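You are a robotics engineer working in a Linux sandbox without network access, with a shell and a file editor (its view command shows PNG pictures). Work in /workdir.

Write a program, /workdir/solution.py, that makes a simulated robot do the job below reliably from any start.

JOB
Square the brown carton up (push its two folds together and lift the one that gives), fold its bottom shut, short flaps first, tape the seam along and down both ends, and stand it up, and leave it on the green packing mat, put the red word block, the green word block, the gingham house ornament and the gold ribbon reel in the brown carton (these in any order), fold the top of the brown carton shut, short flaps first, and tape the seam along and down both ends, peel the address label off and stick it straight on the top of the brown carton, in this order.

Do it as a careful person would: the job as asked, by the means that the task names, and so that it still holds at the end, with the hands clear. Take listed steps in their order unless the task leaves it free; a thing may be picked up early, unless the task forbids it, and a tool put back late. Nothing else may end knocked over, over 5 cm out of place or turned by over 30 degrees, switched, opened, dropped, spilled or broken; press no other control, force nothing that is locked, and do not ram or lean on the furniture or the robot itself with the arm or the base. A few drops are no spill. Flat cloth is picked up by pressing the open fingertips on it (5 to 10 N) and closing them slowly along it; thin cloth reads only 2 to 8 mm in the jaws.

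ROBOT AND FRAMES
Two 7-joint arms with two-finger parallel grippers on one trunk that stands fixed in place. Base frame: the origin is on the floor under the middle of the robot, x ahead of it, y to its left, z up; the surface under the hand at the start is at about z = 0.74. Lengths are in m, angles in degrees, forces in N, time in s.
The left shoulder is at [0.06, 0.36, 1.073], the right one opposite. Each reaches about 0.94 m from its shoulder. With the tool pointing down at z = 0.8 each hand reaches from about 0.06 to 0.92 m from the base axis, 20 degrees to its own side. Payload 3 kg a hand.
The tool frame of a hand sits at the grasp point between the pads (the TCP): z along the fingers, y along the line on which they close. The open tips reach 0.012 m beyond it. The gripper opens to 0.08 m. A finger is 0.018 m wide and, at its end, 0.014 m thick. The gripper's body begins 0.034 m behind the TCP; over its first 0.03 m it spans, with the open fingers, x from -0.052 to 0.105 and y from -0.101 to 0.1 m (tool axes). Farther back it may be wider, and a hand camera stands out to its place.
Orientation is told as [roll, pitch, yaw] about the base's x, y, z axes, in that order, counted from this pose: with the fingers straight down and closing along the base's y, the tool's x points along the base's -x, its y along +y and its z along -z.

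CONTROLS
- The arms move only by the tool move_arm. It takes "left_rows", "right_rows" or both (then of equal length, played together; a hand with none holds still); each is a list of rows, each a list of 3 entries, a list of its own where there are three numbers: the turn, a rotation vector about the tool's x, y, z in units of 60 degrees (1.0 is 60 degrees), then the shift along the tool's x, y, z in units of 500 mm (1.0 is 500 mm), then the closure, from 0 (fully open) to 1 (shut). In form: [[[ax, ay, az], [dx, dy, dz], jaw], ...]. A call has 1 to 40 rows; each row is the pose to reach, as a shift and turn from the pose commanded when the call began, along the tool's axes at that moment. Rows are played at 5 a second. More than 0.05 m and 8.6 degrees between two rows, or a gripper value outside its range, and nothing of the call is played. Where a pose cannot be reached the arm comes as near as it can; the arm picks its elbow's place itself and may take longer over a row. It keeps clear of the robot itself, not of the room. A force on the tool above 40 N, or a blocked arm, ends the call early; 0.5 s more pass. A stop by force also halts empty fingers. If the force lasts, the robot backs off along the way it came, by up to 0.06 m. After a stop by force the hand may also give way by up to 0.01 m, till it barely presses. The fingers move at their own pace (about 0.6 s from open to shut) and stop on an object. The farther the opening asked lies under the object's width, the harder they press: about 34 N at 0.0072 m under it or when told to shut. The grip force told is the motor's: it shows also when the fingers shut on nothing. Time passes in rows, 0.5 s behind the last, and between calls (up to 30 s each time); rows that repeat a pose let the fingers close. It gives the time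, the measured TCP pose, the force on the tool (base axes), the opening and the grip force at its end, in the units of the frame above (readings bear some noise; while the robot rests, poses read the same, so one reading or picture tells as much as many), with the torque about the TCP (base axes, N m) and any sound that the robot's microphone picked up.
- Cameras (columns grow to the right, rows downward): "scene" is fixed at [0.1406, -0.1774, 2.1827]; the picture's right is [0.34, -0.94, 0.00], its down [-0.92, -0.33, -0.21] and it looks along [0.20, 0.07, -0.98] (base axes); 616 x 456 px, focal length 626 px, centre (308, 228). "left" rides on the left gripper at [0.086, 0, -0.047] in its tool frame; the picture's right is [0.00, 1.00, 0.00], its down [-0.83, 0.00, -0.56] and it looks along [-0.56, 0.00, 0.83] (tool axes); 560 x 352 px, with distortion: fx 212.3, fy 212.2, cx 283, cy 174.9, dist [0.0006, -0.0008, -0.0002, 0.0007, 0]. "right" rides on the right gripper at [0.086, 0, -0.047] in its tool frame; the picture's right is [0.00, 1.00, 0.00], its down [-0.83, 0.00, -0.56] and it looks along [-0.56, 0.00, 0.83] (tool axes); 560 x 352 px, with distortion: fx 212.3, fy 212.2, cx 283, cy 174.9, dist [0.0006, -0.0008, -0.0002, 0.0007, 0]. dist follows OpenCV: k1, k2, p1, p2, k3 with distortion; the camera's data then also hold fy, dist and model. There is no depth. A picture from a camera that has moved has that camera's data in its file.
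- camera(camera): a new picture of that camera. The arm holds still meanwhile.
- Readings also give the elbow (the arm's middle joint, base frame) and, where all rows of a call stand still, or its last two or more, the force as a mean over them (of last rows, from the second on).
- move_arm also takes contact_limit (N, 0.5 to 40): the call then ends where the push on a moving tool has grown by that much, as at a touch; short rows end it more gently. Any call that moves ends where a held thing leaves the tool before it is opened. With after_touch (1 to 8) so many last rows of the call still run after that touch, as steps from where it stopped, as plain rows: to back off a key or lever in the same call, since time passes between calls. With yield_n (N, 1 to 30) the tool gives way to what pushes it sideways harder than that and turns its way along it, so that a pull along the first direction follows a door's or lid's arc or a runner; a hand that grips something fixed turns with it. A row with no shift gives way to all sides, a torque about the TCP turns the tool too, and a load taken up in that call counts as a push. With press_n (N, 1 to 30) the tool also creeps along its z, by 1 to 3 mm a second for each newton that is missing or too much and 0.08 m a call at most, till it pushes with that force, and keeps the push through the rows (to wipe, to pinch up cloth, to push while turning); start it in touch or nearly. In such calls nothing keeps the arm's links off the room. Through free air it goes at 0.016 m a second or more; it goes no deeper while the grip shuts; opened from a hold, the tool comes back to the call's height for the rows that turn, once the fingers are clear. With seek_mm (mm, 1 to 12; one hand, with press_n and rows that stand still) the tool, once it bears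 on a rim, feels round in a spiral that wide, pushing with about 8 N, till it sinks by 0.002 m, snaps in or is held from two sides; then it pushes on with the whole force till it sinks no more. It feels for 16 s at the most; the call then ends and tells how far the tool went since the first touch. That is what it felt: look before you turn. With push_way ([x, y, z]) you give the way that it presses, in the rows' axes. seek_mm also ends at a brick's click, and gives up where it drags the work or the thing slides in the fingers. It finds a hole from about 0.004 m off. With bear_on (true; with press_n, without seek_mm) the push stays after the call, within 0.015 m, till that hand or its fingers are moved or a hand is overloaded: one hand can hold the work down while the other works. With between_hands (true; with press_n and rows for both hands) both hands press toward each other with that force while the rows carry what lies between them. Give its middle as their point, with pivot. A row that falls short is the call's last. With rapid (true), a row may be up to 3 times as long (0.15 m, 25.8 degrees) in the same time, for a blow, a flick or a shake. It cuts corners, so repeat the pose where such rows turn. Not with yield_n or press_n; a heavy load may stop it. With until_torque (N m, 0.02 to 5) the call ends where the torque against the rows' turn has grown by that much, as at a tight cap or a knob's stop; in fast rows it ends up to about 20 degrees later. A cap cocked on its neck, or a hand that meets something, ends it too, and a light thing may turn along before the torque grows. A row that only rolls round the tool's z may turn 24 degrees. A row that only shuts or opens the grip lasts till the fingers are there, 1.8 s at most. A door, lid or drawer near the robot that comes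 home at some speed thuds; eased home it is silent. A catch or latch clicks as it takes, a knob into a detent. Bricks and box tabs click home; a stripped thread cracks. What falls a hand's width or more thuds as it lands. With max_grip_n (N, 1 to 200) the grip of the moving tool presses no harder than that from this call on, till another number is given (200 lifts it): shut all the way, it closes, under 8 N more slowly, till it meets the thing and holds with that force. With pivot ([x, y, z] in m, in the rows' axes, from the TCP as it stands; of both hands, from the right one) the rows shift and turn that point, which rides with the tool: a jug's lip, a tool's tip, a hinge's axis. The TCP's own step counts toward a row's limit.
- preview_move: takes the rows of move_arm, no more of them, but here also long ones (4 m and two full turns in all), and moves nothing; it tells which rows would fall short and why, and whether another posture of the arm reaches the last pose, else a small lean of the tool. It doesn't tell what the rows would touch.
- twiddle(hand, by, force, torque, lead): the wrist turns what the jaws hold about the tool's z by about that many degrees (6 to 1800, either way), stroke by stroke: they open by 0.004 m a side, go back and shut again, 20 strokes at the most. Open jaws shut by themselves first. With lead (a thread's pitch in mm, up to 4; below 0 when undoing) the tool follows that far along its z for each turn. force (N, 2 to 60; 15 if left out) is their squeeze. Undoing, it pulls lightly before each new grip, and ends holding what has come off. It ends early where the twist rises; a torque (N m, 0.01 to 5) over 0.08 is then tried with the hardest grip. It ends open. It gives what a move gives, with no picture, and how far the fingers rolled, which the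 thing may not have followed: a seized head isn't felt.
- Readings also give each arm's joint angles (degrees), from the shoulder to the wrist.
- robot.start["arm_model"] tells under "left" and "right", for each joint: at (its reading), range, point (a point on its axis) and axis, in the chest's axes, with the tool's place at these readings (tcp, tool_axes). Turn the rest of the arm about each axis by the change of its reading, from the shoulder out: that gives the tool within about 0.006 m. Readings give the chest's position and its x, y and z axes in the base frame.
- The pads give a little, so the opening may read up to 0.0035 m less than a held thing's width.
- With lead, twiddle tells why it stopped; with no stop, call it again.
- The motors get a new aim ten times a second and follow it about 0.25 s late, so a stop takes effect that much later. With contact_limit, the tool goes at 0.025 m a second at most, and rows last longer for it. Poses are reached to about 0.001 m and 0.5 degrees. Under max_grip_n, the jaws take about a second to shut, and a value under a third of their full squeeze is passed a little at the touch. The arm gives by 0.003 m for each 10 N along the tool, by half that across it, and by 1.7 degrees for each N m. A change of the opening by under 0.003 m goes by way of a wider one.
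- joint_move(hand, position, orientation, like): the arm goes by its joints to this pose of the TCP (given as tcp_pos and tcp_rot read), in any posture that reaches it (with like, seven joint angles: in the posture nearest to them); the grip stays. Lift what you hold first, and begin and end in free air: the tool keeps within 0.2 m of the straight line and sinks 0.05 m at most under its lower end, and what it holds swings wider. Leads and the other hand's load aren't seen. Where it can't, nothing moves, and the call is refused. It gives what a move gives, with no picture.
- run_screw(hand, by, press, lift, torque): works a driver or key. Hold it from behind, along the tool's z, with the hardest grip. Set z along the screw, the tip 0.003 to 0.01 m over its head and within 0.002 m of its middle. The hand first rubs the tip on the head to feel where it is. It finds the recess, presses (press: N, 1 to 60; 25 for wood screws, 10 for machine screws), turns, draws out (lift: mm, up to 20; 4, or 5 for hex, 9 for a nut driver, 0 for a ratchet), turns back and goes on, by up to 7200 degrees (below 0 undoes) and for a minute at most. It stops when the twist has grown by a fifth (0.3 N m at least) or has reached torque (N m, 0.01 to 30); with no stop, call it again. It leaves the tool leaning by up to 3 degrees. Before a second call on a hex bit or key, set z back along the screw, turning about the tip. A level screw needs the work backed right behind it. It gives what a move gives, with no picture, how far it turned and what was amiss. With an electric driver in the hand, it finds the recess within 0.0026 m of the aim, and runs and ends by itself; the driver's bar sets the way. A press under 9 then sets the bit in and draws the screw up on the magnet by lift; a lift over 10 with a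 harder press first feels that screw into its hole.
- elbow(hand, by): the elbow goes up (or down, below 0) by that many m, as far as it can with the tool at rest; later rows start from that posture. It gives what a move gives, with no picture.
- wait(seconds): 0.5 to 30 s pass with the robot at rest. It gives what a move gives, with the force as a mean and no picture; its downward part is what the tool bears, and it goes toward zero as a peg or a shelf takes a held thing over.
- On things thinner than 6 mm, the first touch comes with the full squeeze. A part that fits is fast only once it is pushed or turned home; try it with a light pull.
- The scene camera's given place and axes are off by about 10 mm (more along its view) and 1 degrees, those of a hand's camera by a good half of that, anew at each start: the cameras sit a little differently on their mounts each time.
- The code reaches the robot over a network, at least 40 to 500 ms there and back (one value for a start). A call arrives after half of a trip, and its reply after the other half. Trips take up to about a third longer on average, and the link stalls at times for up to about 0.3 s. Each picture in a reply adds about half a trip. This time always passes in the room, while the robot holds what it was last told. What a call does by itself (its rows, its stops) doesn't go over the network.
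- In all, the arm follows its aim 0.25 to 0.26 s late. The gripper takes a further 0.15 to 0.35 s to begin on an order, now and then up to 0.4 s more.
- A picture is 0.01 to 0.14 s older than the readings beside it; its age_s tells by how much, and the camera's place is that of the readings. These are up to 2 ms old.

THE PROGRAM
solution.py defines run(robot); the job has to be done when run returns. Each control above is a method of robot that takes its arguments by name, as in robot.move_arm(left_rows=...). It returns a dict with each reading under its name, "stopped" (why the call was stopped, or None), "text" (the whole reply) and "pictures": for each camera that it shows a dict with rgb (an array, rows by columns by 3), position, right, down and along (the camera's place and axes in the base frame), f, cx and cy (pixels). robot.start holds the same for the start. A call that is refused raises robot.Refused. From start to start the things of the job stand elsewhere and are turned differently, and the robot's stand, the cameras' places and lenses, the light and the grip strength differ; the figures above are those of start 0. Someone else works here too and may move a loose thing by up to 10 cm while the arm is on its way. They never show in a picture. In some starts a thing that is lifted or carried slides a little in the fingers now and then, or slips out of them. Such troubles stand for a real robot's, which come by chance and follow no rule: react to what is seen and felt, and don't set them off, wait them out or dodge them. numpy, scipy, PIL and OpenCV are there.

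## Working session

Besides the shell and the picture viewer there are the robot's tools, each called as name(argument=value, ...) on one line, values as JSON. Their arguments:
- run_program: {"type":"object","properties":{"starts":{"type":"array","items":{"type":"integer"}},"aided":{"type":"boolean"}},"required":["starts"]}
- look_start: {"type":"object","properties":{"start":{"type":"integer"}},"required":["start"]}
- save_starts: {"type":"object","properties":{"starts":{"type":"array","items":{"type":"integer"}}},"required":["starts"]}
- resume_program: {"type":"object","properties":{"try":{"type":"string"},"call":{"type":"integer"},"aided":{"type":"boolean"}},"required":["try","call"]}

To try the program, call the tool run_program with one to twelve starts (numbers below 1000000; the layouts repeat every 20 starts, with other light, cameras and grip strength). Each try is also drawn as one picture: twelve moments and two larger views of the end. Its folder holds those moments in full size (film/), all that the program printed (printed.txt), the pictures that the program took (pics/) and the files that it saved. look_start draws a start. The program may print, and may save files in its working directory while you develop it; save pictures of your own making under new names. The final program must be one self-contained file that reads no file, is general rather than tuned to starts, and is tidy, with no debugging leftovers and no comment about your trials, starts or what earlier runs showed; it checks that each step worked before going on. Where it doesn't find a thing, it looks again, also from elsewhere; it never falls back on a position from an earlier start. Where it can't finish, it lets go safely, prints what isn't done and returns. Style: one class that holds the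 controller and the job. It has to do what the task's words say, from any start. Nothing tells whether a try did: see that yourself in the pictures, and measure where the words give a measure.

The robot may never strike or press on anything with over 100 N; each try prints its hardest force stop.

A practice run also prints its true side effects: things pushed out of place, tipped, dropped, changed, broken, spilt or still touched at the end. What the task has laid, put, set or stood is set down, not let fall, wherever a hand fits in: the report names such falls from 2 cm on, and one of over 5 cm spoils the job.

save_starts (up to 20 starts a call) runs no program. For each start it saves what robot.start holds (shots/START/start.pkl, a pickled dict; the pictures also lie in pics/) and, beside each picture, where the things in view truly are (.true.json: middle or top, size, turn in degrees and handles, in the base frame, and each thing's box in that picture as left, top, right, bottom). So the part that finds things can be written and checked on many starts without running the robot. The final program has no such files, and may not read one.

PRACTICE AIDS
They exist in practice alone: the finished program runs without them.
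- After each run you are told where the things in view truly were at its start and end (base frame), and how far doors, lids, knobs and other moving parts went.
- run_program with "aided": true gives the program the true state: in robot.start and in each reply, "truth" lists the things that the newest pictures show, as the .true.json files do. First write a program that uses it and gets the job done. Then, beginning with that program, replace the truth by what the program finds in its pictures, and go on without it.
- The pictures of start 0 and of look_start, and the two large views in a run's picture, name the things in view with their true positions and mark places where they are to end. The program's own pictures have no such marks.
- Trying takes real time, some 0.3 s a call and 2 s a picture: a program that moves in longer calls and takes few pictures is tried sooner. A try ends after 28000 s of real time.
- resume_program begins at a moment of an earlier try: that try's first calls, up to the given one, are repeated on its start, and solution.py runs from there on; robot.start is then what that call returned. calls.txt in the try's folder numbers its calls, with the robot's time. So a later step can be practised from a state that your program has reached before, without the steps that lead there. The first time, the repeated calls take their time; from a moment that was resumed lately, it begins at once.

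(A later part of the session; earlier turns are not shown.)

```bash
cd /workdir; cat src/p5.py; cat dev/d.py; cat dev/x3.py; cat dev/b.sh dev/last.sh dev/m
```

```text
    # ---------------------------------------------------------------- taping

    def gun_grasp(self):
        """The right hand's pose on the handle of the gun as it lies."""
        place, yaw = self.things['tape gun']
        return level(place + heading(yaw) * GUN_GRIP, GUN_HEIGHT), leaning(heading(yaw), GUN_TILT)

    def gun_pose(self, along, up, lean, across=0.0):
        """The right hand's pose with the roller's axle at this place over the carton's top.

        The gun travels along u, handle first; `lean` is its slope from the upright.
        """
        nose, side = -Z * cos(lean) - self.u * sin(lean), np.cross(Z, self.u)
        gun = np.column_stack([nose, np.cross(side, nose), side])
        roller = self.centre + self.u * along + side * across + Z * (LONG_HINGE + BOARD / 2 + up)
        return roller - gun @ (ROLLER - X * GUN_GRIP), gun @ leaning(X, GUN_TILT)

    def holder_pose(self, along, angle=90, up=0.0):
        """The left hand's pose with a fingertip on each long flap, the flaps folded in by `angle`.

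        The fingers stand aslant across the seam, so that the hand can lean away from the other arm.
        """
        w = np.cross(Z, self.u)
        finger = w * (HALF_W - BOARD / 2 - 0.058 * sin(angle)) + self.u * (0.02 if along > 0 else 0)
        R = leaning(unit(np.cross(Z, finger)) * np.sign(along), 30 if along > 0 else 20, -np.sign(along))
        tips = self.centre + self.u * along + Z * (LONG_HINGE + BOARD / 2 + 0.058 * cos(angle) + up)
        return tips - tip_edge(R, -Z), R, max(1 - np.linalg.norm(finger) / 0.04, 0)

    def take_gun(self):
        p, R = self.gun_grasp()
        self.swing('right', (p + 0.25 * Z, R))
        self.move(right=[(p + 0.06 * Z, R, 0.3), (p, R)], speed=0.15)
        if not 0.012 < self.grip('right', 1.0, max_grip_n=200) < 0.03:
            raise Trouble('the tape gun is not in the hand')
        self.move(right=(p + 0.02 * Z, R), speed=0.05)
        self.move(right=(p + 0.33 * Z, R), speed=0.15)

    def return_gun(self):
        p, R = self.gun_grasp()
        self.move(right=(p + 0.33 * Z, R))
        self.move(right=(p + 0.025 * Z, R), speed=0.15)
        self.move(right=(p, R), speed=0.03)
        self.grip('right', 0.3)
        self.move(right=(p + 0.07 * Z, R), speed=0.1)
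        self.rise('right')

    def hold_down(self, along):
        self.move(left=self.holder_pose(along, 90, -0.001), speed=0.03)
        self.move(left=self.aim['left'], still=7, press_n=15, bear_on=True,
                  push_way=(self.aim['left'][1].T @ -Z).tolist())

    def run_roller(self, pose, normal, gain, offset, stations, push):
        """Presses the roller on a face and rolls it through the stations; returns the last offset.

        pose(station, offset) is the hand's pose, with the offset counted along the face's normal.
        """
        self.move(right=pose(stations[0], offset), speed=0.05, still=3)
        first = offset
        for station in stations:
            for _ in range(16):
                offset -= np.clip((push - (self.force('right') - self.weight) @ normal) * gain, -0.002, 0.002)
                if abs(first - offset) > 0.03:
                    raise Trouble('the tape roller does not find the carton')
                self.move(right=pose(station, offset), speed=0.03, spin=15, still=4)
                if (self.force('right') - self.weight) @ normal > push - 1:
                    break
        return offset

    def tape_seam(self):
        """Tapes up one end, along the seam and down the other, with the left hand holding the flaps."""
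        u, w = self.u, np.cross(Z, self.u)
        p, R, jaw = self.holder_pose(0.072, 44, 0.045)
        self.swing('left', (p - 0.17 * w + 0.03 * Z, R))
        self.move(right=[self.gun_pose(0.1, 0.09, 35), self.gun_pose(-0.155, 0.085, 30),
                         self.gun_pose(-0.16, 0.02, 12), self.gun_pose(-0.15, -0.02, 3)], still=8)
        self.weight = self.force('right')

        self.move(left=[(p - 0.07 * w, R, jaw), (p, R), self.holder_pose(0.072, 44, 0.012)], speed=0.12)
        self.move(left=[self.holder_pose(0.072, angle) for angle in range(44, 90, 7)], speed=0.02)
        self.hold_down(0.072)

        self.move(right=self.gun_pose(-0.145, -0.056, 3), speed=0.1)
        out = self.run_roller(lambda up, out: self.gun_pose(-out, up, 3), -u, 0.001, 0.134,
                              np.linspace(-0.056, -0.008, 5), 5.5)
        self.move(right=[self.gun_pose(-out - 0.011, -0.008, 3), self.gun_pose(-out - 0.011, 0.02, 3),
                         self.gun_pose(-0.106, 0.022, 3)], speed=0.05)

        def on_top(along, up):
            return self.gun_pose(along, up, np.interp(along, [-0.106, -0.05, -0.01, 0.1], [3, -22, -22, 55]))
        up = self.run_roller(on_top, Z, 0.0003, 0.02, np.linspace(-0.106, -0.01, 9), 7)
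        self.move(left=self.holder_pose(0.072, 90, 0.02), speed=0.04)
        p, R, _ = self.holder_pose(0.072, 90, 0.05)
        self.move(left=[(p, R), (p - 0.2 * w + 0.05 * Z, R)], speed=0.15)
        self.run_roller(on_top, Z, 0.0003, up, np.linspace(-0.01, 0.106, 13), 7)

        p, R, jaw = self.holder_pose(-0.05, 90, 0.06)
        self.move(left=[(p - 0.15 * w + 0.05 * Z, R, jaw), (p, R), self.holder_pose(-0.05, 90, 0.012)], speed=0.15)
        self.hold_down(-0.05)
        self.move(right=[self.gun_pose(0.106, 0.022, 55), self.gun_pose(0.134, 0.02, 65),
                         self.gun_pose(0.134, -0.008, 68)], speed=0.05, spin=15)
        out = self.run_roller(lambda up, out: self.gun_pose(out, up, 68), u, 0.0004, 0.132,
                              np.linspace(-0.008, -0.056, 5), 6)
        self.cut(out)

    def cut(self, out):
        self.move(right=self.gun_pose(out + 0.11, -0.04, 68), speed=0.05)
        self.move(right=self.gun_pose(out + 0.1, 0.1, 50, 0.05), speed=0.1)
        self.move(left=self.holder_pose(-0.05, 90, 0.03), speed=0.05)
        self.rise('left')



import json, os, sys, traceback, pickle
def fmt(x):
    if isinstance(x,np.ndarray): return np.array2string(x,precision=3,suppress_small=True,separator=',').replace(' ','')
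    return '%.3f'%x if isinstance(x,float) else str(x)
class Dev(Packer):
    def __init__(s,robot):
        s.f=open('log.txt','a'); s.n=0; s.T={}; s.now={}; s.tf=open('truth.jsonl','a'); s.npic=0
        s.note(robot.start)
        if 'left_tcp_pos' not in robot.start:
            r=robot.wait(seconds=0.5); s.n+=1; s.note(r); robot.start=r
        super().__init__(robot)
        r=s.read
        s.jaw={h:(0.0 if r[h+'_grip_width']>0.078 else 1.0 if r[h+'_grip_force']>1 else float(np.clip(1-r[h+'_grip_width']/0.08,0,1))) for h in HANDS}
    def log(s,*a): s.f.write('#%d '%s.n+' '.join(fmt(x) for x in a)+'\n'); s.f.flush()
    def note(s,r):
        tr=r.get('truth')
        if tr is not None:
            if isinstance(tr,dict): tr=tr.get('things',tr)
            s.now={t['name']:t for t in tr}; s.T.update(s.now)
            s.tf.write(json.dumps({'n':s.n,'t':r.get('t'),'truth':tr})+'\n'); s.tf.flush()
    def call(s,control,**a):
        s.n+=1
        r=super().call(control,**a); s.note(r)
        keys=('t:','left_','right_','chest','left joints','right joints','stops so far')
        ex=[l for l in r['text'].split('\n') if l and not l.startswith(keys)] if control!='camera' else []
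        if ex and not (r['stopped'] and 'contact_limit' in a): s.log(' !','|'.join(ex)[:260])
        if control=='camera':
            for c,P in r['pictures'].items():
                if c==a['camera']:
                    name='p%03d_%s'%(s.n,c); cv2.imwrite(name+'.png',P['rgb'][:,:,::-1])
                    d={k:(v.tolist() if isinstance(v,np.ndarray) else v) for k,v in P.items() if k!='rgb'}
                    if c!='scene': p,R=s.pose(c); d.update(tcp=p.tolist(),R=R.tolist(),mount=s.mount[c].tolist(),width=s.read[c+'_grip_width'])
                    d['truth']=s.T; json.dump(d,open(name+'.json','w'))
        return r
    def q(s,h): return np.round(s.read[h+'_joint angles']).astype(int)
    def angles(s): return ' '.join('%s=%d'%(''.join(w[0] for w in k.split()[2:]),t['now']) for k,t in sorted(s.now.items()) if 'now' in t and (t['now'] or 'wall' in k))
    def st(s,tag=''):
        s.call('wait',seconds=0.5); s.log(tag,'t=%d'%s.read['t'],'L',s.force('left').round(1),'R',s.force('right').round(1),s.angles())
    def pic(s,c): return s.call('camera',camera=c)['pictures'][c]
    def dump(s,key='carton'):
        for k,t in sorted(s.now.items()):
            if key in k and 'leaflet' not in k: s.log('  ',k.replace('brown carton ',''),*[vec(*t[q]) if isinstance(t[q],list) else t[q] for q in ('centre','pivot','top','now','yaw','tilt') if q in t])
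    def true_things(s):
        T=s.T
        for k in list(ITEMS)+['label feeder']:
            if k in T: s.things[k]=(level(T[k]['centre']),T[k]['yaw']+90*('house' in k))
        for k in T:
            if k.endswith('tape gun'): s.things['tape gun']=(level(T[k]['handles'][0]),T[k]['yaw'])
        if 'green packing mat' in T: s.mat=level(T['green packing mat']['top'])
def guarded(robot,fn,cls=None):
    d=(cls or Dev)(robot)
    try: fn(d)
    except Exception as e:
        d.log('EXC',repr(e)[:300],[ (f.name,f.lineno) for f in traceback.extract_tb(e.__traceback__)][-5:],d.q('left'),d.q('right'))
    d.log('END t=%d'%d.read['t'])
class Aided(Dev):
    verbose=False
    def survey(d):
        down=lambda y: view_pose(vec(0.46,y,1.2),vec(0.54,y,TABLE),Y)
        d.move(down(0.1),down(-0.36)); d.pic('left'); d.pic('right'); d.true_things()
        tg={'left':d.mat+vec(0.03,0.26,TABLE),'right':d.mat+vec(0.02,-0.2,TABLE)}
        def place(h,yaw,back,z):
            yaw=yaw*SIDE[h]
            return view_pose(tg[h]-heading(yaw)*back+Z*z,tg[h],heading(yaw+90))
        for st in ((70,0.06,0.34),(0,0.12,0.3),(-60,0.06,0.34)):
            d.move_both(place,[st]); d.pic('left'); d.pic('right')
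        d.park('left'); d.park('right'); d.pic('scene'); d.true_things()
    def tflat(d):
        t=d.T['brown carton inside']; u=heading(t['yaw']); v=np.cross(Z,u)
        return level(t['top'])+0.044*v+u*(FLAT_L/2-0.11),t['yaw']
    def find_flat(d,middle=None,yaw=None):
        if middle is not None:
            d.look(level(middle,TABLE))
        r=d.tflat(); d.log('flat',*r,'exp',middle,yaw); return r
    def move(d,*a,**k):
        r=super().move(*a,**k)
        if d.verbose and d.verbose() and k.get('still'): d.log(d.aim['right'][0],'L',d.force('left').round(1),'R',d.force('right').round(1),d.angles())
        return r
    def tcarton(d,z):
        """true centre and u from the pivots of visible flaps"""
        d.dump()
    def look(d,t,h='right'):
        o='left' if h=='right' else 'right'
        d.park(o); d.swing(h,view_pose(t+vec(-0.08,0,0.3),t,Y)); d.pic(h)
    def tpose(d,z=None,yaw=None):
        """carton centre and u from the truth of walls/flap pivots seen now"""
        N={k.replace('brown carton ',''):t for k,t in d.now.items() if k.startswith('brown carton ')}
        yaw=bearing(d.u) if yaw is None else yaw; z=d.centre[2] if z is None else z
        ax=[vec(*t['axis']) for k,t in N.items() if 'flap' in k and k.split()[0] in('front','back')]
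        u=unit(level(sum(a*np.sign(a@heading(yaw)) for a in ax))); w=np.cross(Z,u); cs=[]
        for k,t in N.items():
            if 'flap' not in k: continue
            p=level(t['pivot']); s=k.split()[0]
            if s in('left','right'): c=p+u*0.1115*(1 if s=='left' else -1)
            elif z==LYING: c=p
            else: c=p-w*0.0765*(1 if (s=='back')==(z==UPENDED) else -1)
            if z==LYING: c=c+w*(0.051 if s in('front','back') else 0.047)*(1 if 'bottom' in k else -1)
            cs.append(c)
        c=level(np.mean(cs,0),z); d.log('true',c,bearing(u),'off',(c-d.centre)*1000,'spread %.1f'%(np.ptp(cs,axis=0).max()*1000),d.angles()); d.centre,d.u=c,u
    def find_carton(d): d.look(d.centre); d.tpose()
    def run_roller(d,pose,normal,*a):
        mv=d.move; tr=[]
        def m(*x,**k):
            r=mv(*x,**k); tr.append('%.1f'%((d.force('right')-d.weight)@normal)); return r
        d.move=m
        try: o=super().run_roller(pose,normal,*a)
        finally: del d.move; d.log('roller',' '.join(tr),d.angles(),d.q('right'))
        d.log('  offset',o,d.read['right_grip_width']); return o
    def peek(d,h,eye,t):
        al=unit(t-eye); r0=unit(np.cross(Z,al))
        for k in (0,1):
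            try: d.swing(h,view_pose(eye,t,r0 if k==0 else -r0)); return d.pic(h)
            except Trouble as e: d.log('peek',str(e)[:80])
    def find_item(d,name):
        d.look(level(d.things[name][0],TABLE),'left'); t=d.T[name]; d.things[name]=(level(t['centre']),t['yaw']+90*('house' in name)); d.log(name,*d.things[name])
def job(d):
    d.mat=vec(0.466,-0.185,0); d.u=heading(-86); d.centre=vec(0.523,-0.149,UPRIGHT); d.park('left'); d.park('right'); d.pic('scene'); d.true_things(); d.find_carton()
    d.park('right')
    g=d.grip
    def grip(h,j,**k):
        if j<1: d.st('pre'); d.log(d.q('left'))
        return g(h,j,**k)
    d.grip=grip
    for k in list(SLOTS)[:2]: d.things.pop(k,0)
    for k in list(SLOTS)[2:]:
        d.pick(k); d.find_carton(); d.park('right'); d.put_in(k); d.look(d.centre,'left'); d.tpose(); t=d.T[k]; c=vec(*t['centre'])-d.centre; d.log(k,vec(c@d.u,c@np.cross(Z,d.u),c[2]),t['yaw']-bearing(d.u),t['tilt'])
    d.grip=g; d.st('PACKED')
    d.fold(False,-48); d.st('shorts'); d.find_carton()
    d.carry(d.spot(vec(.54,-.13,UPRIGHT),-145,[(UPRIGHT,(0,.033,0,(15,15)),0)],(.03,.02)),-145); d.find_carton(); d.fold(True,-47); d.find_carton(); d.park('right'); d.st('RESUME')
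    d.take_gun(); d.tape_seam(); d.st('taped'); d.park('left'); d.return_gun(); d.find_carton()
    d.carry(level(d.mat+vec(0.03,0.02,0),UPRIGHT),-90); d.find_carton(); d.park('right'); d.st('LABEL')
def run(robot): guarded(robot,job,Aided)
#!/bin/bash
# b.sh exp.py : src + dev/d.py + exp -> solution.py
cd /workdir; cat src/p[0-8]*.py dev/d.py "$@" > solution.py; python3 -m py_compile solution.py
#!/bin/bash
d=$(ls -d /workdir/runs/* | sort | tail -1); rm -f /workdir/last; ln -s $d /workdir/last; echo $d; cut -c1-${1:-220} $d/log.txt
#!/bin/bash
# m cols scale files(relative to last run) -> view/a.png
cd /workdir/last; rm -f /workdir/view/a.png; python3 /workdir/dev/mont.py /workdir/view/a.png $@
```

```bash
cd /workdir; cat src/p3.py src/p4.py src/p6.py
```

```text
    # -------------------------------------------------------------- squaring

    @staticmethod
    def fold_pose(hand, u, angle, radius=0.148):
        """A hand's pose, from the flat carton's middle, with the end walls raised by `angle`.

        The left fingers are the stop at the left fold. They push the carton along as the
        right fold comes up, and take their fold up a little to make room for the camera.
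        """
        slide = np.interp(angle, [8, 78], [0, 0.09])
        if hand == 'left':
            R = leaning(u, np.interp(angle, [46, 86], [0, 38]))
            lift = np.interp(angle, [40, 86], [0, 0.036])
            tip = u * (slide - FLAT_L / 2 + lift / 12) + Z * (TABLE + 0.003 + lift)
            return tip - tip_edge(R, u), R, 0.65
        R = leaning(-u, 10, camera=1)
        hinge = u * (slide + FLAT_L / 2 - SLOT) + Z * (TABLE + 0.003)
        return hinge + radius * (u * cos(angle) + Z * sin(angle)) - tip_edge(R, -u), R, 0.65

    def flat_room(self, middles, yaw, far):
        """How near the flat carton comes to things, to the line x = far or to the table's edge."""
        steps = np.linspace(-0.5, 0.5, 25)
        rim = np.array([(a * FLAT_L, b * FLAT_W, TABLE) for k in steps
                        for a, b in ((k, -0.5), (k, 0.5), (-0.5, k), (0.5, k))])
        points = middles[..., None, :] + rim @ turn(Z, yaw).T
        return np.minimum.reduce([clearance(points, self.things), far - points[..., 0].max(axis=-1),
                                  middles[..., 0] - self.mat[0] + 0.1])

    def plan_drag(self, middle, yaw):
        """Waypoints (middle, yaw) to the place with most room for squaring, and that room."""
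        far = max(self.mat[0] + 0.25, middle[0] + (FLAT_L * abs(cos(yaw)) + FLAT_W * abs(sin(yaw))) / 2 + 0.006)
        spots = self.mat + np.array([(x, y, 0) for x in np.arange(-0.06, 0.11, 0.01)
                                     for y in np.arange(-0.12, 0.09, 0.01)])
        goals = []
        for goal_yaw in range(-120, -69, 5):
            room = np.minimum(self.flat_room(spots, goal_yaw, far) + 0.01,
                              self.squaring_room(spots, heading(goal_yaw)))
            cost = (0.0001 * abs(goal_yaw + 90) + 0.03 * np.linalg.norm(spots - self.mat + 0.03 * Y, axis=1)
                    + 0.1 * np.maximum(0.47 - spots[:, 0], 0) - np.minimum(room, 0.022))
            wrist = np.degrees(np.arctan2(spots[:, 1] + 0.34, spots[:, 0] - 0.06)) - goal_yaw
            cost += 0.003 * np.maximum(wrist - 136, 0)
            goals += [(cost[k], spots[k], yaw + wrap(goal_yaw - yaw)) for k in np.argsort(cost)[:8]]
        need = min(self.flat_room(middle, yaw, far) - 0.002, 0.01)
        detours = np.array(sorted(((x, y, 0) for x in np.arange(-0.1, 0.101, 0.02)
                                   for y in np.arange(-0.1, 0.101, 0.02)), key=np.linalg.norm))
        for _, goal, goal_yaw in sorted(goals, key=lambda g: g[0]):
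            ways = [(middle + (goal - middle) * k + detours * sin(180 * k), yaw + (goal_yaw - yaw) * k)
                    for k in np.linspace(0, 1, 13)]
            free = np.min([self.flat_room(*way, far) for way in ways], axis=0) >= need
            if free.any():
                return [(places[free.argmax()], way_yaw) for places, way_yaw in ways]
        raise Trouble('there is no room to square the carton')

    def squaring_room(self, middles, u):
        points = []
        for hand in HANDS:
            p, R, jaw = self.fold_pose(hand, u, 2)
            points.append(hand_points(p + u * SIDE[hand] * 0.012, R, jaw))
            points += [hand_points(*self.fold_pose(hand, u, angle)) for angle in (25, 50, 70, 86)]
        return clearance(middles[..., None, :] + np.vstack(points), self.things)

    def drag_flat(self, way):
        """Slides the flat carton along the waypoints under the open fingertips of both hands."""
        mean = (way[0][1] + way[-1][1]) / 2
        flip = 180 * (abs(wrap(mean + 90)) > 90)

        def place(hand, middle, yaw, z):
            wrist = yaw - mean + wrap(mean + 90 - 60 * SIDE[hand], 180) + 60 * SIDE[hand]
            aside = turn(Z, yaw + flip) @ vec(0.078, 0.045 if wrap(mean + flip + 90) < 0 else -0.045, 0)
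            return level(middle + SIDE[hand] * aside, z), turn(Z, wrist) @ DOWN, 0.0

        self.hover(place, (*way[0], TABLE + 0.032))
        depth = {}
        for hand in HANDS:
            if not self.move_one(hand, place(hand, *way[0], TABLE + 0.015), contact_limit=3)['stopped']:
                raise Trouble('the flat carton is not under the hand')
            depth[hand] = self.pose(hand)[0][2] - 0.0015
        self.move_both(lambda hand, middle, yaw: place(hand, middle, yaw, depth[hand]), way, speed=0.06, spin=15)
        self.rise(*HANDS)

    def square_up(self):
        middle, yaw = self.find_flat()
        for _ in range(4):
            way = self.plan_drag(middle, yaw)
            goal, goal_yaw = way[-1]
            room = self.squaring_room(goal, heading(goal_yaw))
            if (np.linalg.norm(goal - middle) < 0.035 and abs(wrap(goal_yaw - yaw)) < 12
                    and self.squaring_room(middle, heading(yaw)) > min(room - 0.004, 0.012)):
                break
            self.drag_flat(way)
            middle, yaw = self.find_flat(*way[-1])
        self.raise_walls(middle, heading(yaw))

    def raise_walls(self, middle, u):
        """Pushes the folds together, lifts the right one and bends the creases past square."""
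        def place(hand, angle, radius=SLOT, out=0.0, up=0.0):
            p, R, jaw = self.fold_pose(hand, u, angle, radius)
            return middle + p + u * SIDE[hand] * out + Z * up, R, jaw

        self.hover(place, (2, SLOT, 0.012, 0.03))
        self.move_both(place, [(2, SLOT, 0.012)], speed=0.06)
        self.move_both(place, [(2,)], speed=0.03, still=3)
        radius, angle = SLOT, 2.0
        for _ in range(14):
            push = self.force('right') @ u
            if push > 13.5:
                break
            radius -= np.clip((15 - push) * 0.0005, 0.0005, 0.003)
            self.move(right=place('right', angle, radius), speed=0.03, still=3)
        else:
            raise Trouble('the folds of the flat carton were not felt')

        hands = HANDS
        while angle < 150:
            push = self.force('right') @ (u * cos(angle) + Z * sin(angle))
            if angle > 120 and self.force('right') @ (u * sin(angle) - Z * cos(angle)) > 6:
                break
            radius += np.clip((push - np.interp(angle, [10, 30, 65, 80, 92, 125], [16, 12, 12, 17, 15, 4])) * 0.0003,
                              -0.002, 0.002)
            if not 0.125 < radius < 0.165:
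                raise Trouble('the fold slipped off the fingertips')
            angle += 2 if angle < 14 or angle > 126 else 4
            self.move(**{hand: place(hand, angle, radius) for hand in hands}, speed=0.04, still=3)
            if angle >= 86 and len(hands) == 2:
                hands = ('right',)
                self.move(left=self.shifted('left', -0.012 * u), speed=0.02)
                p, R = self.aim['left']
                self.move(left=[(p + 0.06 * Z - 0.03 * u, R), (p + 0.2 * Z - 0.18 * u, leaning(u, 10))], speed=0.15)
                self.move(right=self.aim['right'], still=3)
        self.move(right=[place('right', a, radius + out) for a, out in
                         ((angle - 8, 0.001), (115, 0.002), (100, 0.005), (90, 0.012), (85, 0.06))], speed=0.06)
        self.u = u
        self.centre = level(middle + u * (0.09 - FLAT_L / 2 + HALF_L), LYING)
        self.rise(*HANDS)

    # ------------------------------------------------- carrying and folding

    @staticmethod
    def squeeze_pose(hand, u, hold, rolled=0.0, out=0.0):
        """A hand's pose on its end wall, from the carton's centre, after a roll about its length."""
        across, up, pitch, tilts = hold
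        inward = -SIDE[hand] * u
        T = turn(-u, rolled)
        R = T @ turn(-u, pitch) @ leaning(inward, tilts[hand == 'right'])
        tip = T @ (np.cross(Z, u) * across + Z * up) - inward * (HALF_L + out)
        return tip - R @ vec(-0.009, 0, 0.012), R, 0.72 if pitch else 0.5

    def carry(self, goal, goal_yaw, hold=(0, 0.033, 0, (15, 15)), roll=0):
        """Squeezes the end walls between the hands and sets the carton down at `goal`.

        `hold` tells where the fingertips touch (across and up from the walls' middles) and how
        the hands are pitched and tilted. On the way the carton rolls about its length by `roll`.
        """
        start, yaw = self.centre, bearing(self.u)

        def place(hand, k, z, out, upright=False):
            u = heading(yaw + wrap(goal_yaw - yaw) * k)
            p, R, jaw = self.squeeze_pose(hand, u, hold, roll * k, out)
            if upright:
                R = turn(u, hold[2] + roll * k) @ R
            return level(start + (goal - start) * k, z) + p, R, jaw

        self.hover(place, (0, start[2] + 0.11, 0.025, roll > 0), ROLL_POSTURES.get(roll))
        self.move_both(place, [(0, start[2] + 0.06, 0.025), (0, start[2], 0.016)], speed=0.15)
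        self.move_both(place, [(0, start[2], -0.003)], speed=0.03, still=3)
        if min(self.force(hand) @ self.u * SIDE[hand] for hand in HANDS) < 1.5:
            raise Trouble('the carton is not between the hands')
        high = TABLE + 0.16 if roll else start[2] + 0.012
        self.move_both(place, [(0, high, -0.003)], speed=0.1)
        self.move_both(place, [(k, high, -0.003) for k in np.linspace(0, 1, 13)[1:]], speed=0.1, spin=25)
        self.move_both(place, [(1, goal[2] + 0.008, -0.003)], speed=0.08)
        self.move_both(place, [(1, goal[2] - 0.001, -0.003)], speed=0.02, still=2)
        self.move_both(place, [(1, goal[2], 0.016)], speed=0.04)
        self.move_both(place, [(1, goal[2] + 0.06, 0.025), (1, goal[2] + 0.12, 0.025, True)], speed=0.15)
        self.centre, self.u = goal, heading(goal_yaw)
        self.rise(*HANDS)

    def spot(self, wish, yaw, holds=(), margin=(0.025, 0.055)):
        """The place nearest to `wish` where the carton and the hands that hold it are clear of things.

        `holds` lists (height of the centre, hold, rolled) for the hands' poses.
        """
        half = vec(HALF_L + margin[0], HALF_W + margin[1], 0)
        points = [np.array([(a, b, 0) for k in np.linspace(-1, 1, 21) for a, b in
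                            ((k, -1), (k, 1), (-1, k), (1, k))]) * half @ turn(Z, yaw).T + Z * (TABLE + 0.02)]
        points += [Z * z + hand_points(*self.squeeze_pose(hand, heading(yaw), hold, rolled, 0.016))
                   for z, hold, rolled in holds for hand in HANDS]
        shifts = np.array([(a, b, 0) for a in np.arange(-0.04, 0.051, 0.005) for b in np.arange(-0.13, 0.08, 0.005)])
        room = clearance(level(wish) + shifts[:, None] + np.vstack(points), self.things)
        cost = np.linalg.norm(shifts * (1.5, 1, 0), axis=1) - 10 * np.minimum(room, 0.012)
        return wish + shifts[cost.argmin()]

    def roll_over(self, hold, roll, goal):
        """Rolls the carton a quarter turn, and sets it down near `goal`."""
        start = self.spot(vec(0.49, -0.14, self.centre[2]), -90, [(self.centre[2], hold, 0)])
        if np.linalg.norm(start - self.centre) > 0.012 or abs(wrap(bearing(self.u) + 90)) > 6:
            self.carry(start, -90, (0, 0.045 if self.centre[2] == LYING else 0.033, 0, (10, 6)))
        self.carry(self.spot(goal, -90, [(goal[2], hold, roll)]), -90, hold, roll)

    def hinge(self, long, inward):
        """The middle of the upper hinge of the long or short flap that folds `inward`."""
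        if long:
            return self.centre + Z * LONG_HINGE - inward * (HALF_W - BOARD / 2)
        return self.centre + Z * SHORT_HINGE - inward * (HALF_L - BOARD / 2)

    def spread(self, long):
        """Bends two flaps outward, each with the inner one of two open fingers."""
        def place(hand, angle, gap=0.0, up=0.0):
            inward = -SIDE[hand] * (np.cross(Z, self.u) if long else self.u)
            R = leaning(-SIDE[hand] * self.u, 12) if long else axes(-Z, -np.cross(Z, self.u))
            R = turn(np.cross(inward, Z), 14) @ R
            along, back = Z * cos(angle) + inward * sin(angle), Z * sin(angle) - inward * cos(angle)
            corner = self.hinge(long, inward) + along * 0.055 - back * (BOARD / 2 + gap)
            finger = R[:, 1] * np.sign(R[:, 1] @ inward) * 0.04
            return corner - tip_edge(R, back) - finger + Z * up, R, 0.0

        self.hover(place, (0, 0.016, 0.05))
        self.move_both(place, [(0, 0.016)], speed=0.12)
        self.move_both(place, [(a,) for a in np.arange(-8, -89, -8)], speed=0.06)
        self.call('wait', seconds=3)
        self.move_both(place, [(-65,), (-45,), (-25, 0, 0.01), (-20, 0, 0.05)], speed=0.12)
        self.rise(*HANDS)

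    def flap_pose(self, hand, long, angle, gap=0.0, up=0.0):
        """A hand's pose with its open fingertips on the outside of its flap, folded in by `angle`."""
        inward = -SIDE[hand] * (np.cross(Z, self.u) if long else self.u)
        tilt = np.interp(angle, [0, 60], [20, 35]) if long else np.interp(angle, [60, 120], [8, 0])
        reach = (np.interp(angle, [48, 65], [0.056, 0.04]) if long
                 else np.interp(angle, [0, 70, 110, 160], [0.055, 0.052, 0.038, 0.034]))
        R, slope = leaning(inward, tilt), max(angle, -tilt)
        normal = inward * cos(slope) - Z * sin(slope)
        point = (self.hinge(long, inward) + FLAP * (Z * cos(angle) + inward * sin(angle))
                 - (FLAP - reach) * (Z * cos(slope) + inward * sin(slope)))
        return point - normal * (BOARD / 2 + gap) - tip_edge(R, normal) + Z * up, R, 0.3

    def fold(self, long, rest):
        """Folds two flaps in from the angle `rest`, each hand from its own side."""
        def place(hand, *step):
            return self.flap_pose(hand, long, *step)

        self.hover(place, (rest, 0.02, 0.05))
        self.move_both(place, [(rest, 0.02)], speed=0.12)
        last = 90 if long else 162
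        self.move_both(place, [(a,) for a in np.linspace(rest, last, (last - rest) // 9)], speed=0.05)
        self.call('wait', seconds=5)
        back = [(70,), (50,), (35, 0.005), (30, 0.02, 0.03)] if long else [(140,), (120,), (100,), (90, 0, 0.01)]
        self.move_both(place, back, speed=0.1)
        self.rise(*HANDS)


    # --------------------------------------------------------------- packing

    @staticmethod
    def item_pose(name, middle, T, gap, pitch=None):
        """The left hand's pose on a thing whose axes T run across it, along it and up."""
        length, width, height = ITEMS[name]
        grasp = vec(0, 0.007 * (length > 0.08), height / 2 - 0.001)
        R = T @ leaning(Y, SLOTS[name][-1] if pitch is None else pitch, camera=1)
        return middle + T @ grasp, R, max(1 - (width + 2 * gap) / 0.08, 0)

    @staticmethod
    def strain(p, R):
        """What it costs the left arm to reach a pose near its limits, counted as lost room."""
        wrist = level(p - 0.21 * R[:, 2] - vec(0.06, 0.36, 0))
        twist = abs(wrap(bearing(R[:, 0]) - bearing(wrist) + 225))
        return 0.00002 * twist + 0.002 * max(twist - 150, 0) + 0.3 * max(0.25 - np.linalg.norm(wrist), 0)

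    def item_grasp(self, name, things, loose=False):
        """The best pose for picking a thing up among the others, and the hand's room in it.

        A loose grasp may be askew, and serves only to move the thing to a better place.
        """
        place, yaw = things[name]
        middle = level(place, TABLE + ITEMS[name][2] / 2)
        skews = range(0, 180, 20) if 'reel' in name else [0, -30, 30] + [90] * ('house' in name) if loose else [0]
        ways = [(pitch, roll) for pitch in (0, 15, 30) for roll in (0, -8, 8)] if loose else [(None, 0)]
        options = []
        for skew, side, (pitch, roll) in itertools.product(skews, (-90, 90), ways):
            pose = self.item_pose(name, middle, turn(Z, yaw + side + skew) @ turn(Y, roll), 0.01 + 0.01 * loose, pitch)
            room = clearance(hand_points(*pose), {other: things[other] for other in things if other != name})
            cost = self.strain(*pose[:2]) - min(room, 0.012) + loose * (0.003 * (skew != 0) + 0.0004 * abs(roll))
            options.append((cost, pose, room))
        return min(options, key=lambda option: option[0])[1:]

    def packing_spot(self):
        """The place on the mat where the open carton is least in the way of picking the things up."""
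        def cost(centre):
            things = {**self.things, 'open carton': (level(centre), -90)}
            room = 0.0
            for name in SLOTS:
                room += min(self.item_grasp(name, things)[1], 0.015)
                del things[name]
            return 0.05 * np.linalg.norm(level(centre) - vec(0.52, -0.14, 0)) + max(-0.25 - centre[1], 0) - room

        return min((level(self.mat + vec(x, y, 0), UPRIGHT) for x in np.arange(-0.07, 0.071, 0.02)
                    for y in np.arange(-0.08, 0.081, 0.02) if 0.46 < self.mat[0] + x < 0.53), key=cost)

    def holds(self, name):
        return self.read['left_grip_width'] > min(ITEMS[name][1], 0.036) - 0.006

    def lift(self, name, pose):
        """Picks a thing up from the table with the left hand; tells whether the hand has it."""
        p, R, jaw = pose
        self.swing('left', (level(p, self.free_height()), R))
        self.move(left=(p + 0.035 * Z, R, jaw), speed=0.15)
        if not self.move(left=(p, R), contact_limit=5)['stopped']:
            self.grip('left', 1.0, max_grip_n=200)
            if not self.holds(name):
                self.grip('left', jaw)
        self.move(left=self.shifted('left', 0.015 * Z), speed=0.04)
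        self.move(left=(level(p, self.free_height()), R), speed=0.12)
        return self.jaw['left'] == 1.0 and self.holds(name)

    def set_down(self, pose, like=None):
        """Lowers what the left hand holds and lets it go, unless something is in the way."""
        p, R, jaw = pose
        self.swing('left', (level(p, self.free_height()), R), like)
        self.move(left=(p + 0.045 * Z, R), speed=0.1)
        self.move(left=(p, R), contact_limit=5)
        there = self.pose('left')[0][2] < p[2] + 0.006
        if there:
            self.grip('left', jaw)
        self.move(left=self.shifted('left', 0.03 * Z), speed=0.04)
        self.rise('left')
        return there

    def make_room(self, name, things):
        """Moves a thing to a place where the hand can take it as the carton needs."""
        (p, R, jaw), _ = self.item_grasp(name, things, loose=True)
        place, yaw = things[name]
        others = {other: things[other] for other in things if other != name}
        options = []
        for x, y, angle in itertools.product(np.arange(-0.11, 0.1, 0.03), np.arange(0.22, 0.41, 0.03), range(-90, 91, 45)):
            goal, T = self.mat + vec(x, y, 0), turn(Z, angle)
            pose = goal + T @ (p - place) + 0.001 * Z, T @ R, jaw
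            rooms = [clearance(hand_points(*pose), others), clearance(level(goal, TABLE)[None], others) - 0.05]
            regrasp, room = self.item_grasp(name, {**things, name: (goal, yaw + angle)})
            cost = self.strain(*pose[:2]) + self.strain(*regrasp[:2]) + 0.02 * np.linalg.norm(goal - place)
            options.append((cost - 2 * min(*rooms, 0.015) - min(room, 0.03), pose, (goal, yaw + angle)))
        _, pose, thing = min(options, key=lambda option: option[0])
        if self.lift(name, (p, R, jaw)):
            if not self.set_down(pose) and not self.set_down((p, R, jaw)):
                raise Trouble('the %s cannot be set down' % name)
            self.things[name] = thing

    def pick(self, name):
        for attempt in range(6):
            self.find_item(name)
            things = {**self.things, 'open carton': (level(self.centre), bearing(self.u))}
            pose, room = self.item_grasp(name, things)
            if room < 0.006 and attempt < 3:
                self.make_room(name, things)
            elif self.lift(name, pose):
                return
        raise Trouble('the %s cannot be picked up' % name)

    def put_in(self, name):
        facing, along, across, up, roll, yaw, _ = SLOTS[name]
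        F = turn(Z, bearing(self.u) + facing)
        middle = level(self.centre, FLOOR) + F @ vec(along, across, up + ITEMS[name][2] / 2)
        pose = self.item_pose(name, middle, F @ turn(Z, yaw) @ turn(Y, -roll), 0.007)
        if not self.set_down(pose, [45, 30, 15, 100, 0, 40, facing - 110]):
            raise Trouble('the hand does not get down into the carton')
        del self.things[name]
```

```bash
cd /workdir; cat dev/vt.py dev/tr.py; ls runs | tail -20; cut -c1-260 runs/051*/log.txt; echo; cut -c1-260 runs/043*/log.txt
```

```text
import numpy as np, cv2, json, sys
sys.path.insert(0,'/workdir/dev')
from core import *
def load(f):
    f=f[:-4] if f.endswith('.png') else f
    P=json.load(open(f+'.json'))
    for k in ('position','right','down','along'): P[k]=np.array(P[k])
    P['rgb']=cv2.imread(f+'.png')[:,:,::-1].copy()
    return P
def proj(P,pts):
    d=np.asarray(pts,float)-P['position']
    z=d@P['along']; z=np.where(z>1e-3,z,1e-3)
    return np.stack([P['cx']+P['f']*(d@P['right'])/z,P['cy']+P.get('fy',P['f'])*(d@P['down'])/z],-1)
def ray(P,u,v):
    return unit(P['along']+P['right']*(u-P['cx'])/P['f']+P['down']*(v-P['cy'])/P.get('fy',P['f']))
def hit(P,u,v,o,n):
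    d=ray(P,u,v); return P['position']+d*((np.array(o)-P['position'])@n)/(d@n)
def ortho(P,o,ex,ey,xr,yr,sc=3000,grid=0.02):
    xs=np.arange(xr[0],xr[1],1/sc); ys=np.arange(yr[1],yr[0],-1/sc)
    G=np.array(o)+xs[None,:,None]*np.array(ex)+ys[:,None,None]*np.array(ey)
    uv=proj(P,G).astype(np.float32)
    im=cv2.remap(P['rgb'][:,:,::-1],uv[...,0],uv[...,1],cv2.INTER_CUBIC)
    if grid:
        ov=im.copy()
        for x in np.arange(np.ceil(xr[0]/grid),xr[1]/grid)*grid:
            c=int(round((x-xr[0])*sc)); cv2.line(ov,(c,0),(c,len(ys)),(255,255,0),1); cv2.putText(im,'%d'%round(x*1000),(c+1,10),0,0.35,(0,255,255),1);cv2.putText(ov,'%d'%round(x*1000),(c+1,10),0,0.35,(0,255,255),1)
        for y in np.arange(np.ceil(yr[0]/grid),yr[1]/grid)*grid:
            r=int(round((yr[1]-y)*sc)); cv2.line(ov,(0,r),(len(xs),r),(255,255,0),1); cv2.putText(im,'%d'%round(y*1000),(0,r-1),0,0.35,(0,255,255),1);cv2.putText(ov,'%d'%round(y*1000),(0,r-1),0,0.35,(0,255,255),1)
        im=cv2.addWeighted(im,0.7,ov,0.3,0)
    return im
def tile(ims,cols,out):
    H=max(i.shape[0] for i in ims); W=max(i.shape[1] for i in ims)
    rows=(len(ims)+cols-1)//cols
    M=np.zeros((rows*H,cols*W,3),np.uint8)
    for k,im in enumerate(ims): M[k//cols*H:k//cols*H+im.shape[0],k%cols*W:k%cols*W+im.shape[1]]=im
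    cv2.imwrite(out,M)
import json,sys
f=sys.argv[1]; a,b=int(sys.argv[2]),int(sys.argv[3]); key=sys.argv[4] if len(sys.argv)>4 else 'flap'
for l in open(f+'/truth.jsonl'):
    d=json.loads(l)
    if a<=d['n']<=b: print(d['n'],d['t'],' '.join('%s=%s%s'%(''.join(w[0] for w in t['name'].split()[2:]) or t['name'],t.get('now',''),t.get('pivot',t.get('centre')) if len(sys.argv)>5 else '') for t in d['truth'] if key in t['name']))
032_start0
033_start0
034_start0
035_start110
036_start0
037_start0
038_start0
039_start0
040_start0
041_start0
042_start0
043_start0
044_start0
045_start0
046_start0
047_start0
048_start0
049_start0
050_start0
051_start0
#4 true [0.522,-0.15,0.792] -85.996 off [-1.337,-0.532,0.] spread 0.9 bbf=90 btf=-47 bw=90 ftf=-47 ltf=-48 lw=89 rtf=-49 rw=89
#7 gingham house ornament [0.381,0.039,0.] -76.000
#17 pre t=886 L [-0.2,0.1,-0.3] R [0.3,0.1,-0.2] bbf=90 fbf=90 lbf=90 ltf=-48 lw=89 rtf=-49
#17 [19,23,0,146,0,11,-12]
#22 gingham house ornament [0.477,0.216,0.] -32.000
#31 true [0.522,-0.15,0.792] -85.996 off [0.,0.,0.] spread 0.9 bbf=90 btf=-47 bw=90 ftf=-47 ltf=-48 lw=89 rtf=-49 rw=89
#36 pre t=925 L [0.1,-0.3,-0.4] R [-0.1,0.2,0.2] bbf=90 bw=90 fbf=90 ftf=-47 lbf=90 lw=89 rbf=90 rw=89
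#36 [47,42,2,100,-28,32,-104]
#41 true [0.522,-0.15,0.792] -85.996 off [0.,0.,0.] spread 0.9 bbf=90 btf=-47 bw=90 ftf=-47 ltf=-48 lw=89 rtf=-49 rw=89
#41 gingham house ornament [0.002,0.003,0.001] 179.996 0
#43 gold ribbon reel [0.38,0.152,0.] 53.000
#52 true [0.522,-0.15,0.792] -85.996 off [0.,0.,0.] spread 0.9 bbf=90 btf=-47 bw=90 ftf=-47 ltf=-48 lw=89 rtf=-49 rw=89
#57 pre t=972 L [-0.3,0.4,-0.1] R [0.2,-0.,-0.2] bbf=90 btf=-47 bw=90 fbf=90 ftf=-47 lbf=89 rbf=90 rw=89
#57 [42,40,8,98,-18,39,-115]
#62 true [0.522,-0.15,0.792] -85.996 off [0.,0.,0.] spread 0.9 bbf=90 btf=-47 bw=90 ftf=-47 ltf=-48 lw=89 rtf=-49 rw=89
#62 gold ribbon reel [-0.,0.005,0.025] 48.996 0
#63 PACKED t=985 L [-0.4,-0.1,0.1] R [0.3,0.2,-0.2] bbf=90 btf=-47 bw=90 ftf=-47 ltf=-48 lw=89 rtf=-49 rw=89
#72 shorts t=1013 L [-0.,0.,-0.1] R [0.1,0.,-0.] btf=-47 bw=90 ftf=-47 ltf=89 lw=89 rbf=89 rtf=95 rw=89
#75 true [0.522,-0.146,0.792] -85.996 off [0.8,3.6,0.] spread 1.5 bbf=90 btf=-47 bw=90 ftf=-47 ltf=89 lw=89 rtf=95 rw=89
#90 true [0.546,-0.125,0.792] -143.931 off [6.408,4.633,0.] spread 1.3 bbf=90 btf=-46 bw=90 ftf=-46 ltf=89 lw=89 rtf=94 rw=89
#101 true [0.547,-0.125,0.792] -143.931 off [1.,0.4,0.] spread 0.9 bbf=90 btf=48 bw=90 ftf=50 ltf=89 lw=89 rtf=94 rw=89
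#103 RESUME t=1090 L [-0.1,0.1,-0.2] R [0.3,0.2,-0.4] btf=48 bw=90 ltf=89
#129 roller -0.2 -0.3 0.1 0.0 1.6 3.2 4.6 5.1 4.1 5.3 5.1 3.4 4.4 4.9 bbf=90 btf=90 bw=90 ftf=90 rbf=89 rtf=94 rw=89 [-2,41,21,78,47,90,56]
#129   offset 0.116 0.022
#154 roller 0.1 -0.2 0.0 -0.1 0.0 -0.0 0.0 -0.1 0.0 2.0 6.4 5.1 3.6 7.8 6.9 8.3 7.1 5.1 4.0 6.5 7.8 7.4 5.3 6.8 bbf=90 btf=90 bw=90 ftf=90 rbf=89 rtf=95 rw=89 [0,46,18,71,43,102,80]
#154   offset -0.002 0.022
#171 roller 6.8 6.8 8.3 8.4 9.6 11.0 8.8 9.7 6.2 7.4 7.3 6.4 7.3 5.5 6.8 bbf=90 btf=83 bw=90 ftf=90 ltf=90 rtf=95 rw=89 [-23,-8,4,156,55,95,-33]
#171   offset 0.001 0.022
#194 roller 0.1 0.1 -0.2 -0.2 0.2 0.0 0.1 -0.2 1.0 3.8 4.9 5.5 3.3 4.0 6.0 6.1 4.2 6.1 7.2 btf=90 bw=90 ftf=90 lbf=89 ltf=94 lw=89 rtf=95 [-27,11,4,156,53,87,-58]
#194   offset 0.110 0.022
#199 taped t=1306 L [0.,-0.1,-0.1] R [-0.1,0.2,-4.] btf=53 bw=90 ftf=53 lbf=89 ltf=89 lw=89 rtf=95
#208 true [0.549,-0.125,0.792] -143.591 off [1.473,-0.146,0.] spread 1.3 bbf=90 btf=53 bw=90 ftf=53 ltf=89 lw=89 rtf=95 rw=89
#223 true [0.497,-0.164,0.792] -90.000 off [1.5,1.,0.] spread 1.0 bbf=90 btf=53 bw=90 ftf=52 ltf=89 lw=89 rtf=94 rw=89
#225 LABEL t=1364 L [0.2,0.1,0.1] R [0.1,0.1,0.1] btf=53 ftf=52 ltf=89 lw=89 rtf=94 rw=89
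#225 END t=1364

#4 true [0.498,-0.153,0.866] -94.004 off [8.263,-12.668,0.] spread 5.3 bbf=-40 bw=92 fbf=-43 ftf=0 lw=87 rbf=0 rw=87
#13 shorts t=294 L [-0.2,0.,0.] R [-0.1,0.2,0.1] bbf=-40 bw=91 fbf=-43 lbf=91 lw=88 rbf=92 rw=88
#16 true [0.498,-0.151,0.866] -92.862 off [-0.582,1.504,0.] spread 3.4 bbf=-40 bw=91 fbf=-43 ftf=0 lbf=91 lw=88 rbf=92 rw=88
#31 true [0.539,-0.129,0.866] -145.196 off [-0.667,1.037,0.] spread 1.7 bbf=-40 bw=90 fbf=-43 ftf=0 lbf=90 lw=89 rbf=92 rw=89
#42 true [0.539,-0.129,0.866] -145.196 off [-0.8,-0.2,0.] spread 1.5 bbf=48 bw=91 fbf=47 ftf=0 lbf=90 lw=89 rbf=92 rw=89
#44 RESUME t=370 L [0.2,0.1,0.5] R [-0.2,0.,0.2] bbf=48 fbf=47 lbf=90 lw=89 rbf=92 rw=89
#49 [-31,-27,-1,146,27,50,-71]
#66  ! heard: rip
#67  ! heard: rip
#68  ! heard: rip
#69 roller 0.1 -0.0 -0.2 0.2 2.5 3.2 4.0 5.1 4.9 4.9 4.7 5.4 bbf=90 bw=90 fbf=90 lbf=90 rbf=92 rw=89 [-5,35,23,78,48,93,61]
#69   offset 0.118 0.022
#78  ! heard: rip
#79  ! heard: rip
#81  ! heard: rip
#84  ! heard: rip
#87  ! heard: rip
#89  ! heard: rip
#90 roller 0.3 -0.1 -0.2 0.1 -0.0 0.1 1.4 6.1 8.9 7.0 5.0 4.1 6.4 6.6 4.9 6.6 5.2 6.2 8.9 6.3 bbf=90 bw=90 fbf=90 lbf=92 rbf=92 rw=89 [-3,40,21,72,44,106,86]
#90   offset 0.004 0.022
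#95  ! heard: rip
#97  ! heard: rip
#99  ! heard: rip
#102  ! heard: rip
#104  ! heard: rip
#106  ! heard: rip
#108 roller 5.6 7.1 8.2 9.8 10.5 9.8 7.2 4.9 7.1 9.7 6.8 6.8 6.5 5.8 7.1 6.8 bbf=90 fbf=90 ftf=1 lbf=92 rbf=92 rw=89 [-25,-22,4,158,56,104,-23]
#108   offset 0.006 0.022
#121  ! heard: rip
#123  ! heard: rip
#127  ! heard: rip
#131 roller -0.2 0.3 0.2 -0.1 -0.0 0.2 2.4 2.8 5.0 5.8 5.0 4.6 7.1 5.0 4.9 4.7 4.7 6.4 7.2 bbf=90 bw=90 fbf=90 lbf=92 lw=89 rbf=92 [-25,-6,-2,162,51,96,-50]
#131   offset 0.115 0.022
#132  ! heard: snap
#136 taped t=576 L [-0.2,0.2,-0.2] R [0.2,0.,-4.1] bbf=90 bw=90 fbf=90 lbf=92 lw=89 rbf=92 rw=89
#145 back t=596 L [-0.,-0.3,-0.3] R [-0.2,-0.1,0.2] fbf=90 ftf=0 lbf=92 lw=89 rbf=92
#147 true [0.541,-0.13,0.866] -145.993 off [2.025,-0.72,0.] spread 1.2 bbf=90 bw=90 fbf=90 ftf=0 lbf=92 lw=89 rbf=92 rw=89
#153 ['brown carton', 'green packing mat', 'red word block', 'brown carton inside', 'green word block', 'gingham house ornament', 'gold ribbon reel', 'address label', 'brown carton left bottom flap', 'brown carton left wall', 'brown carton front bottom flap', 
#153 END t=610
```

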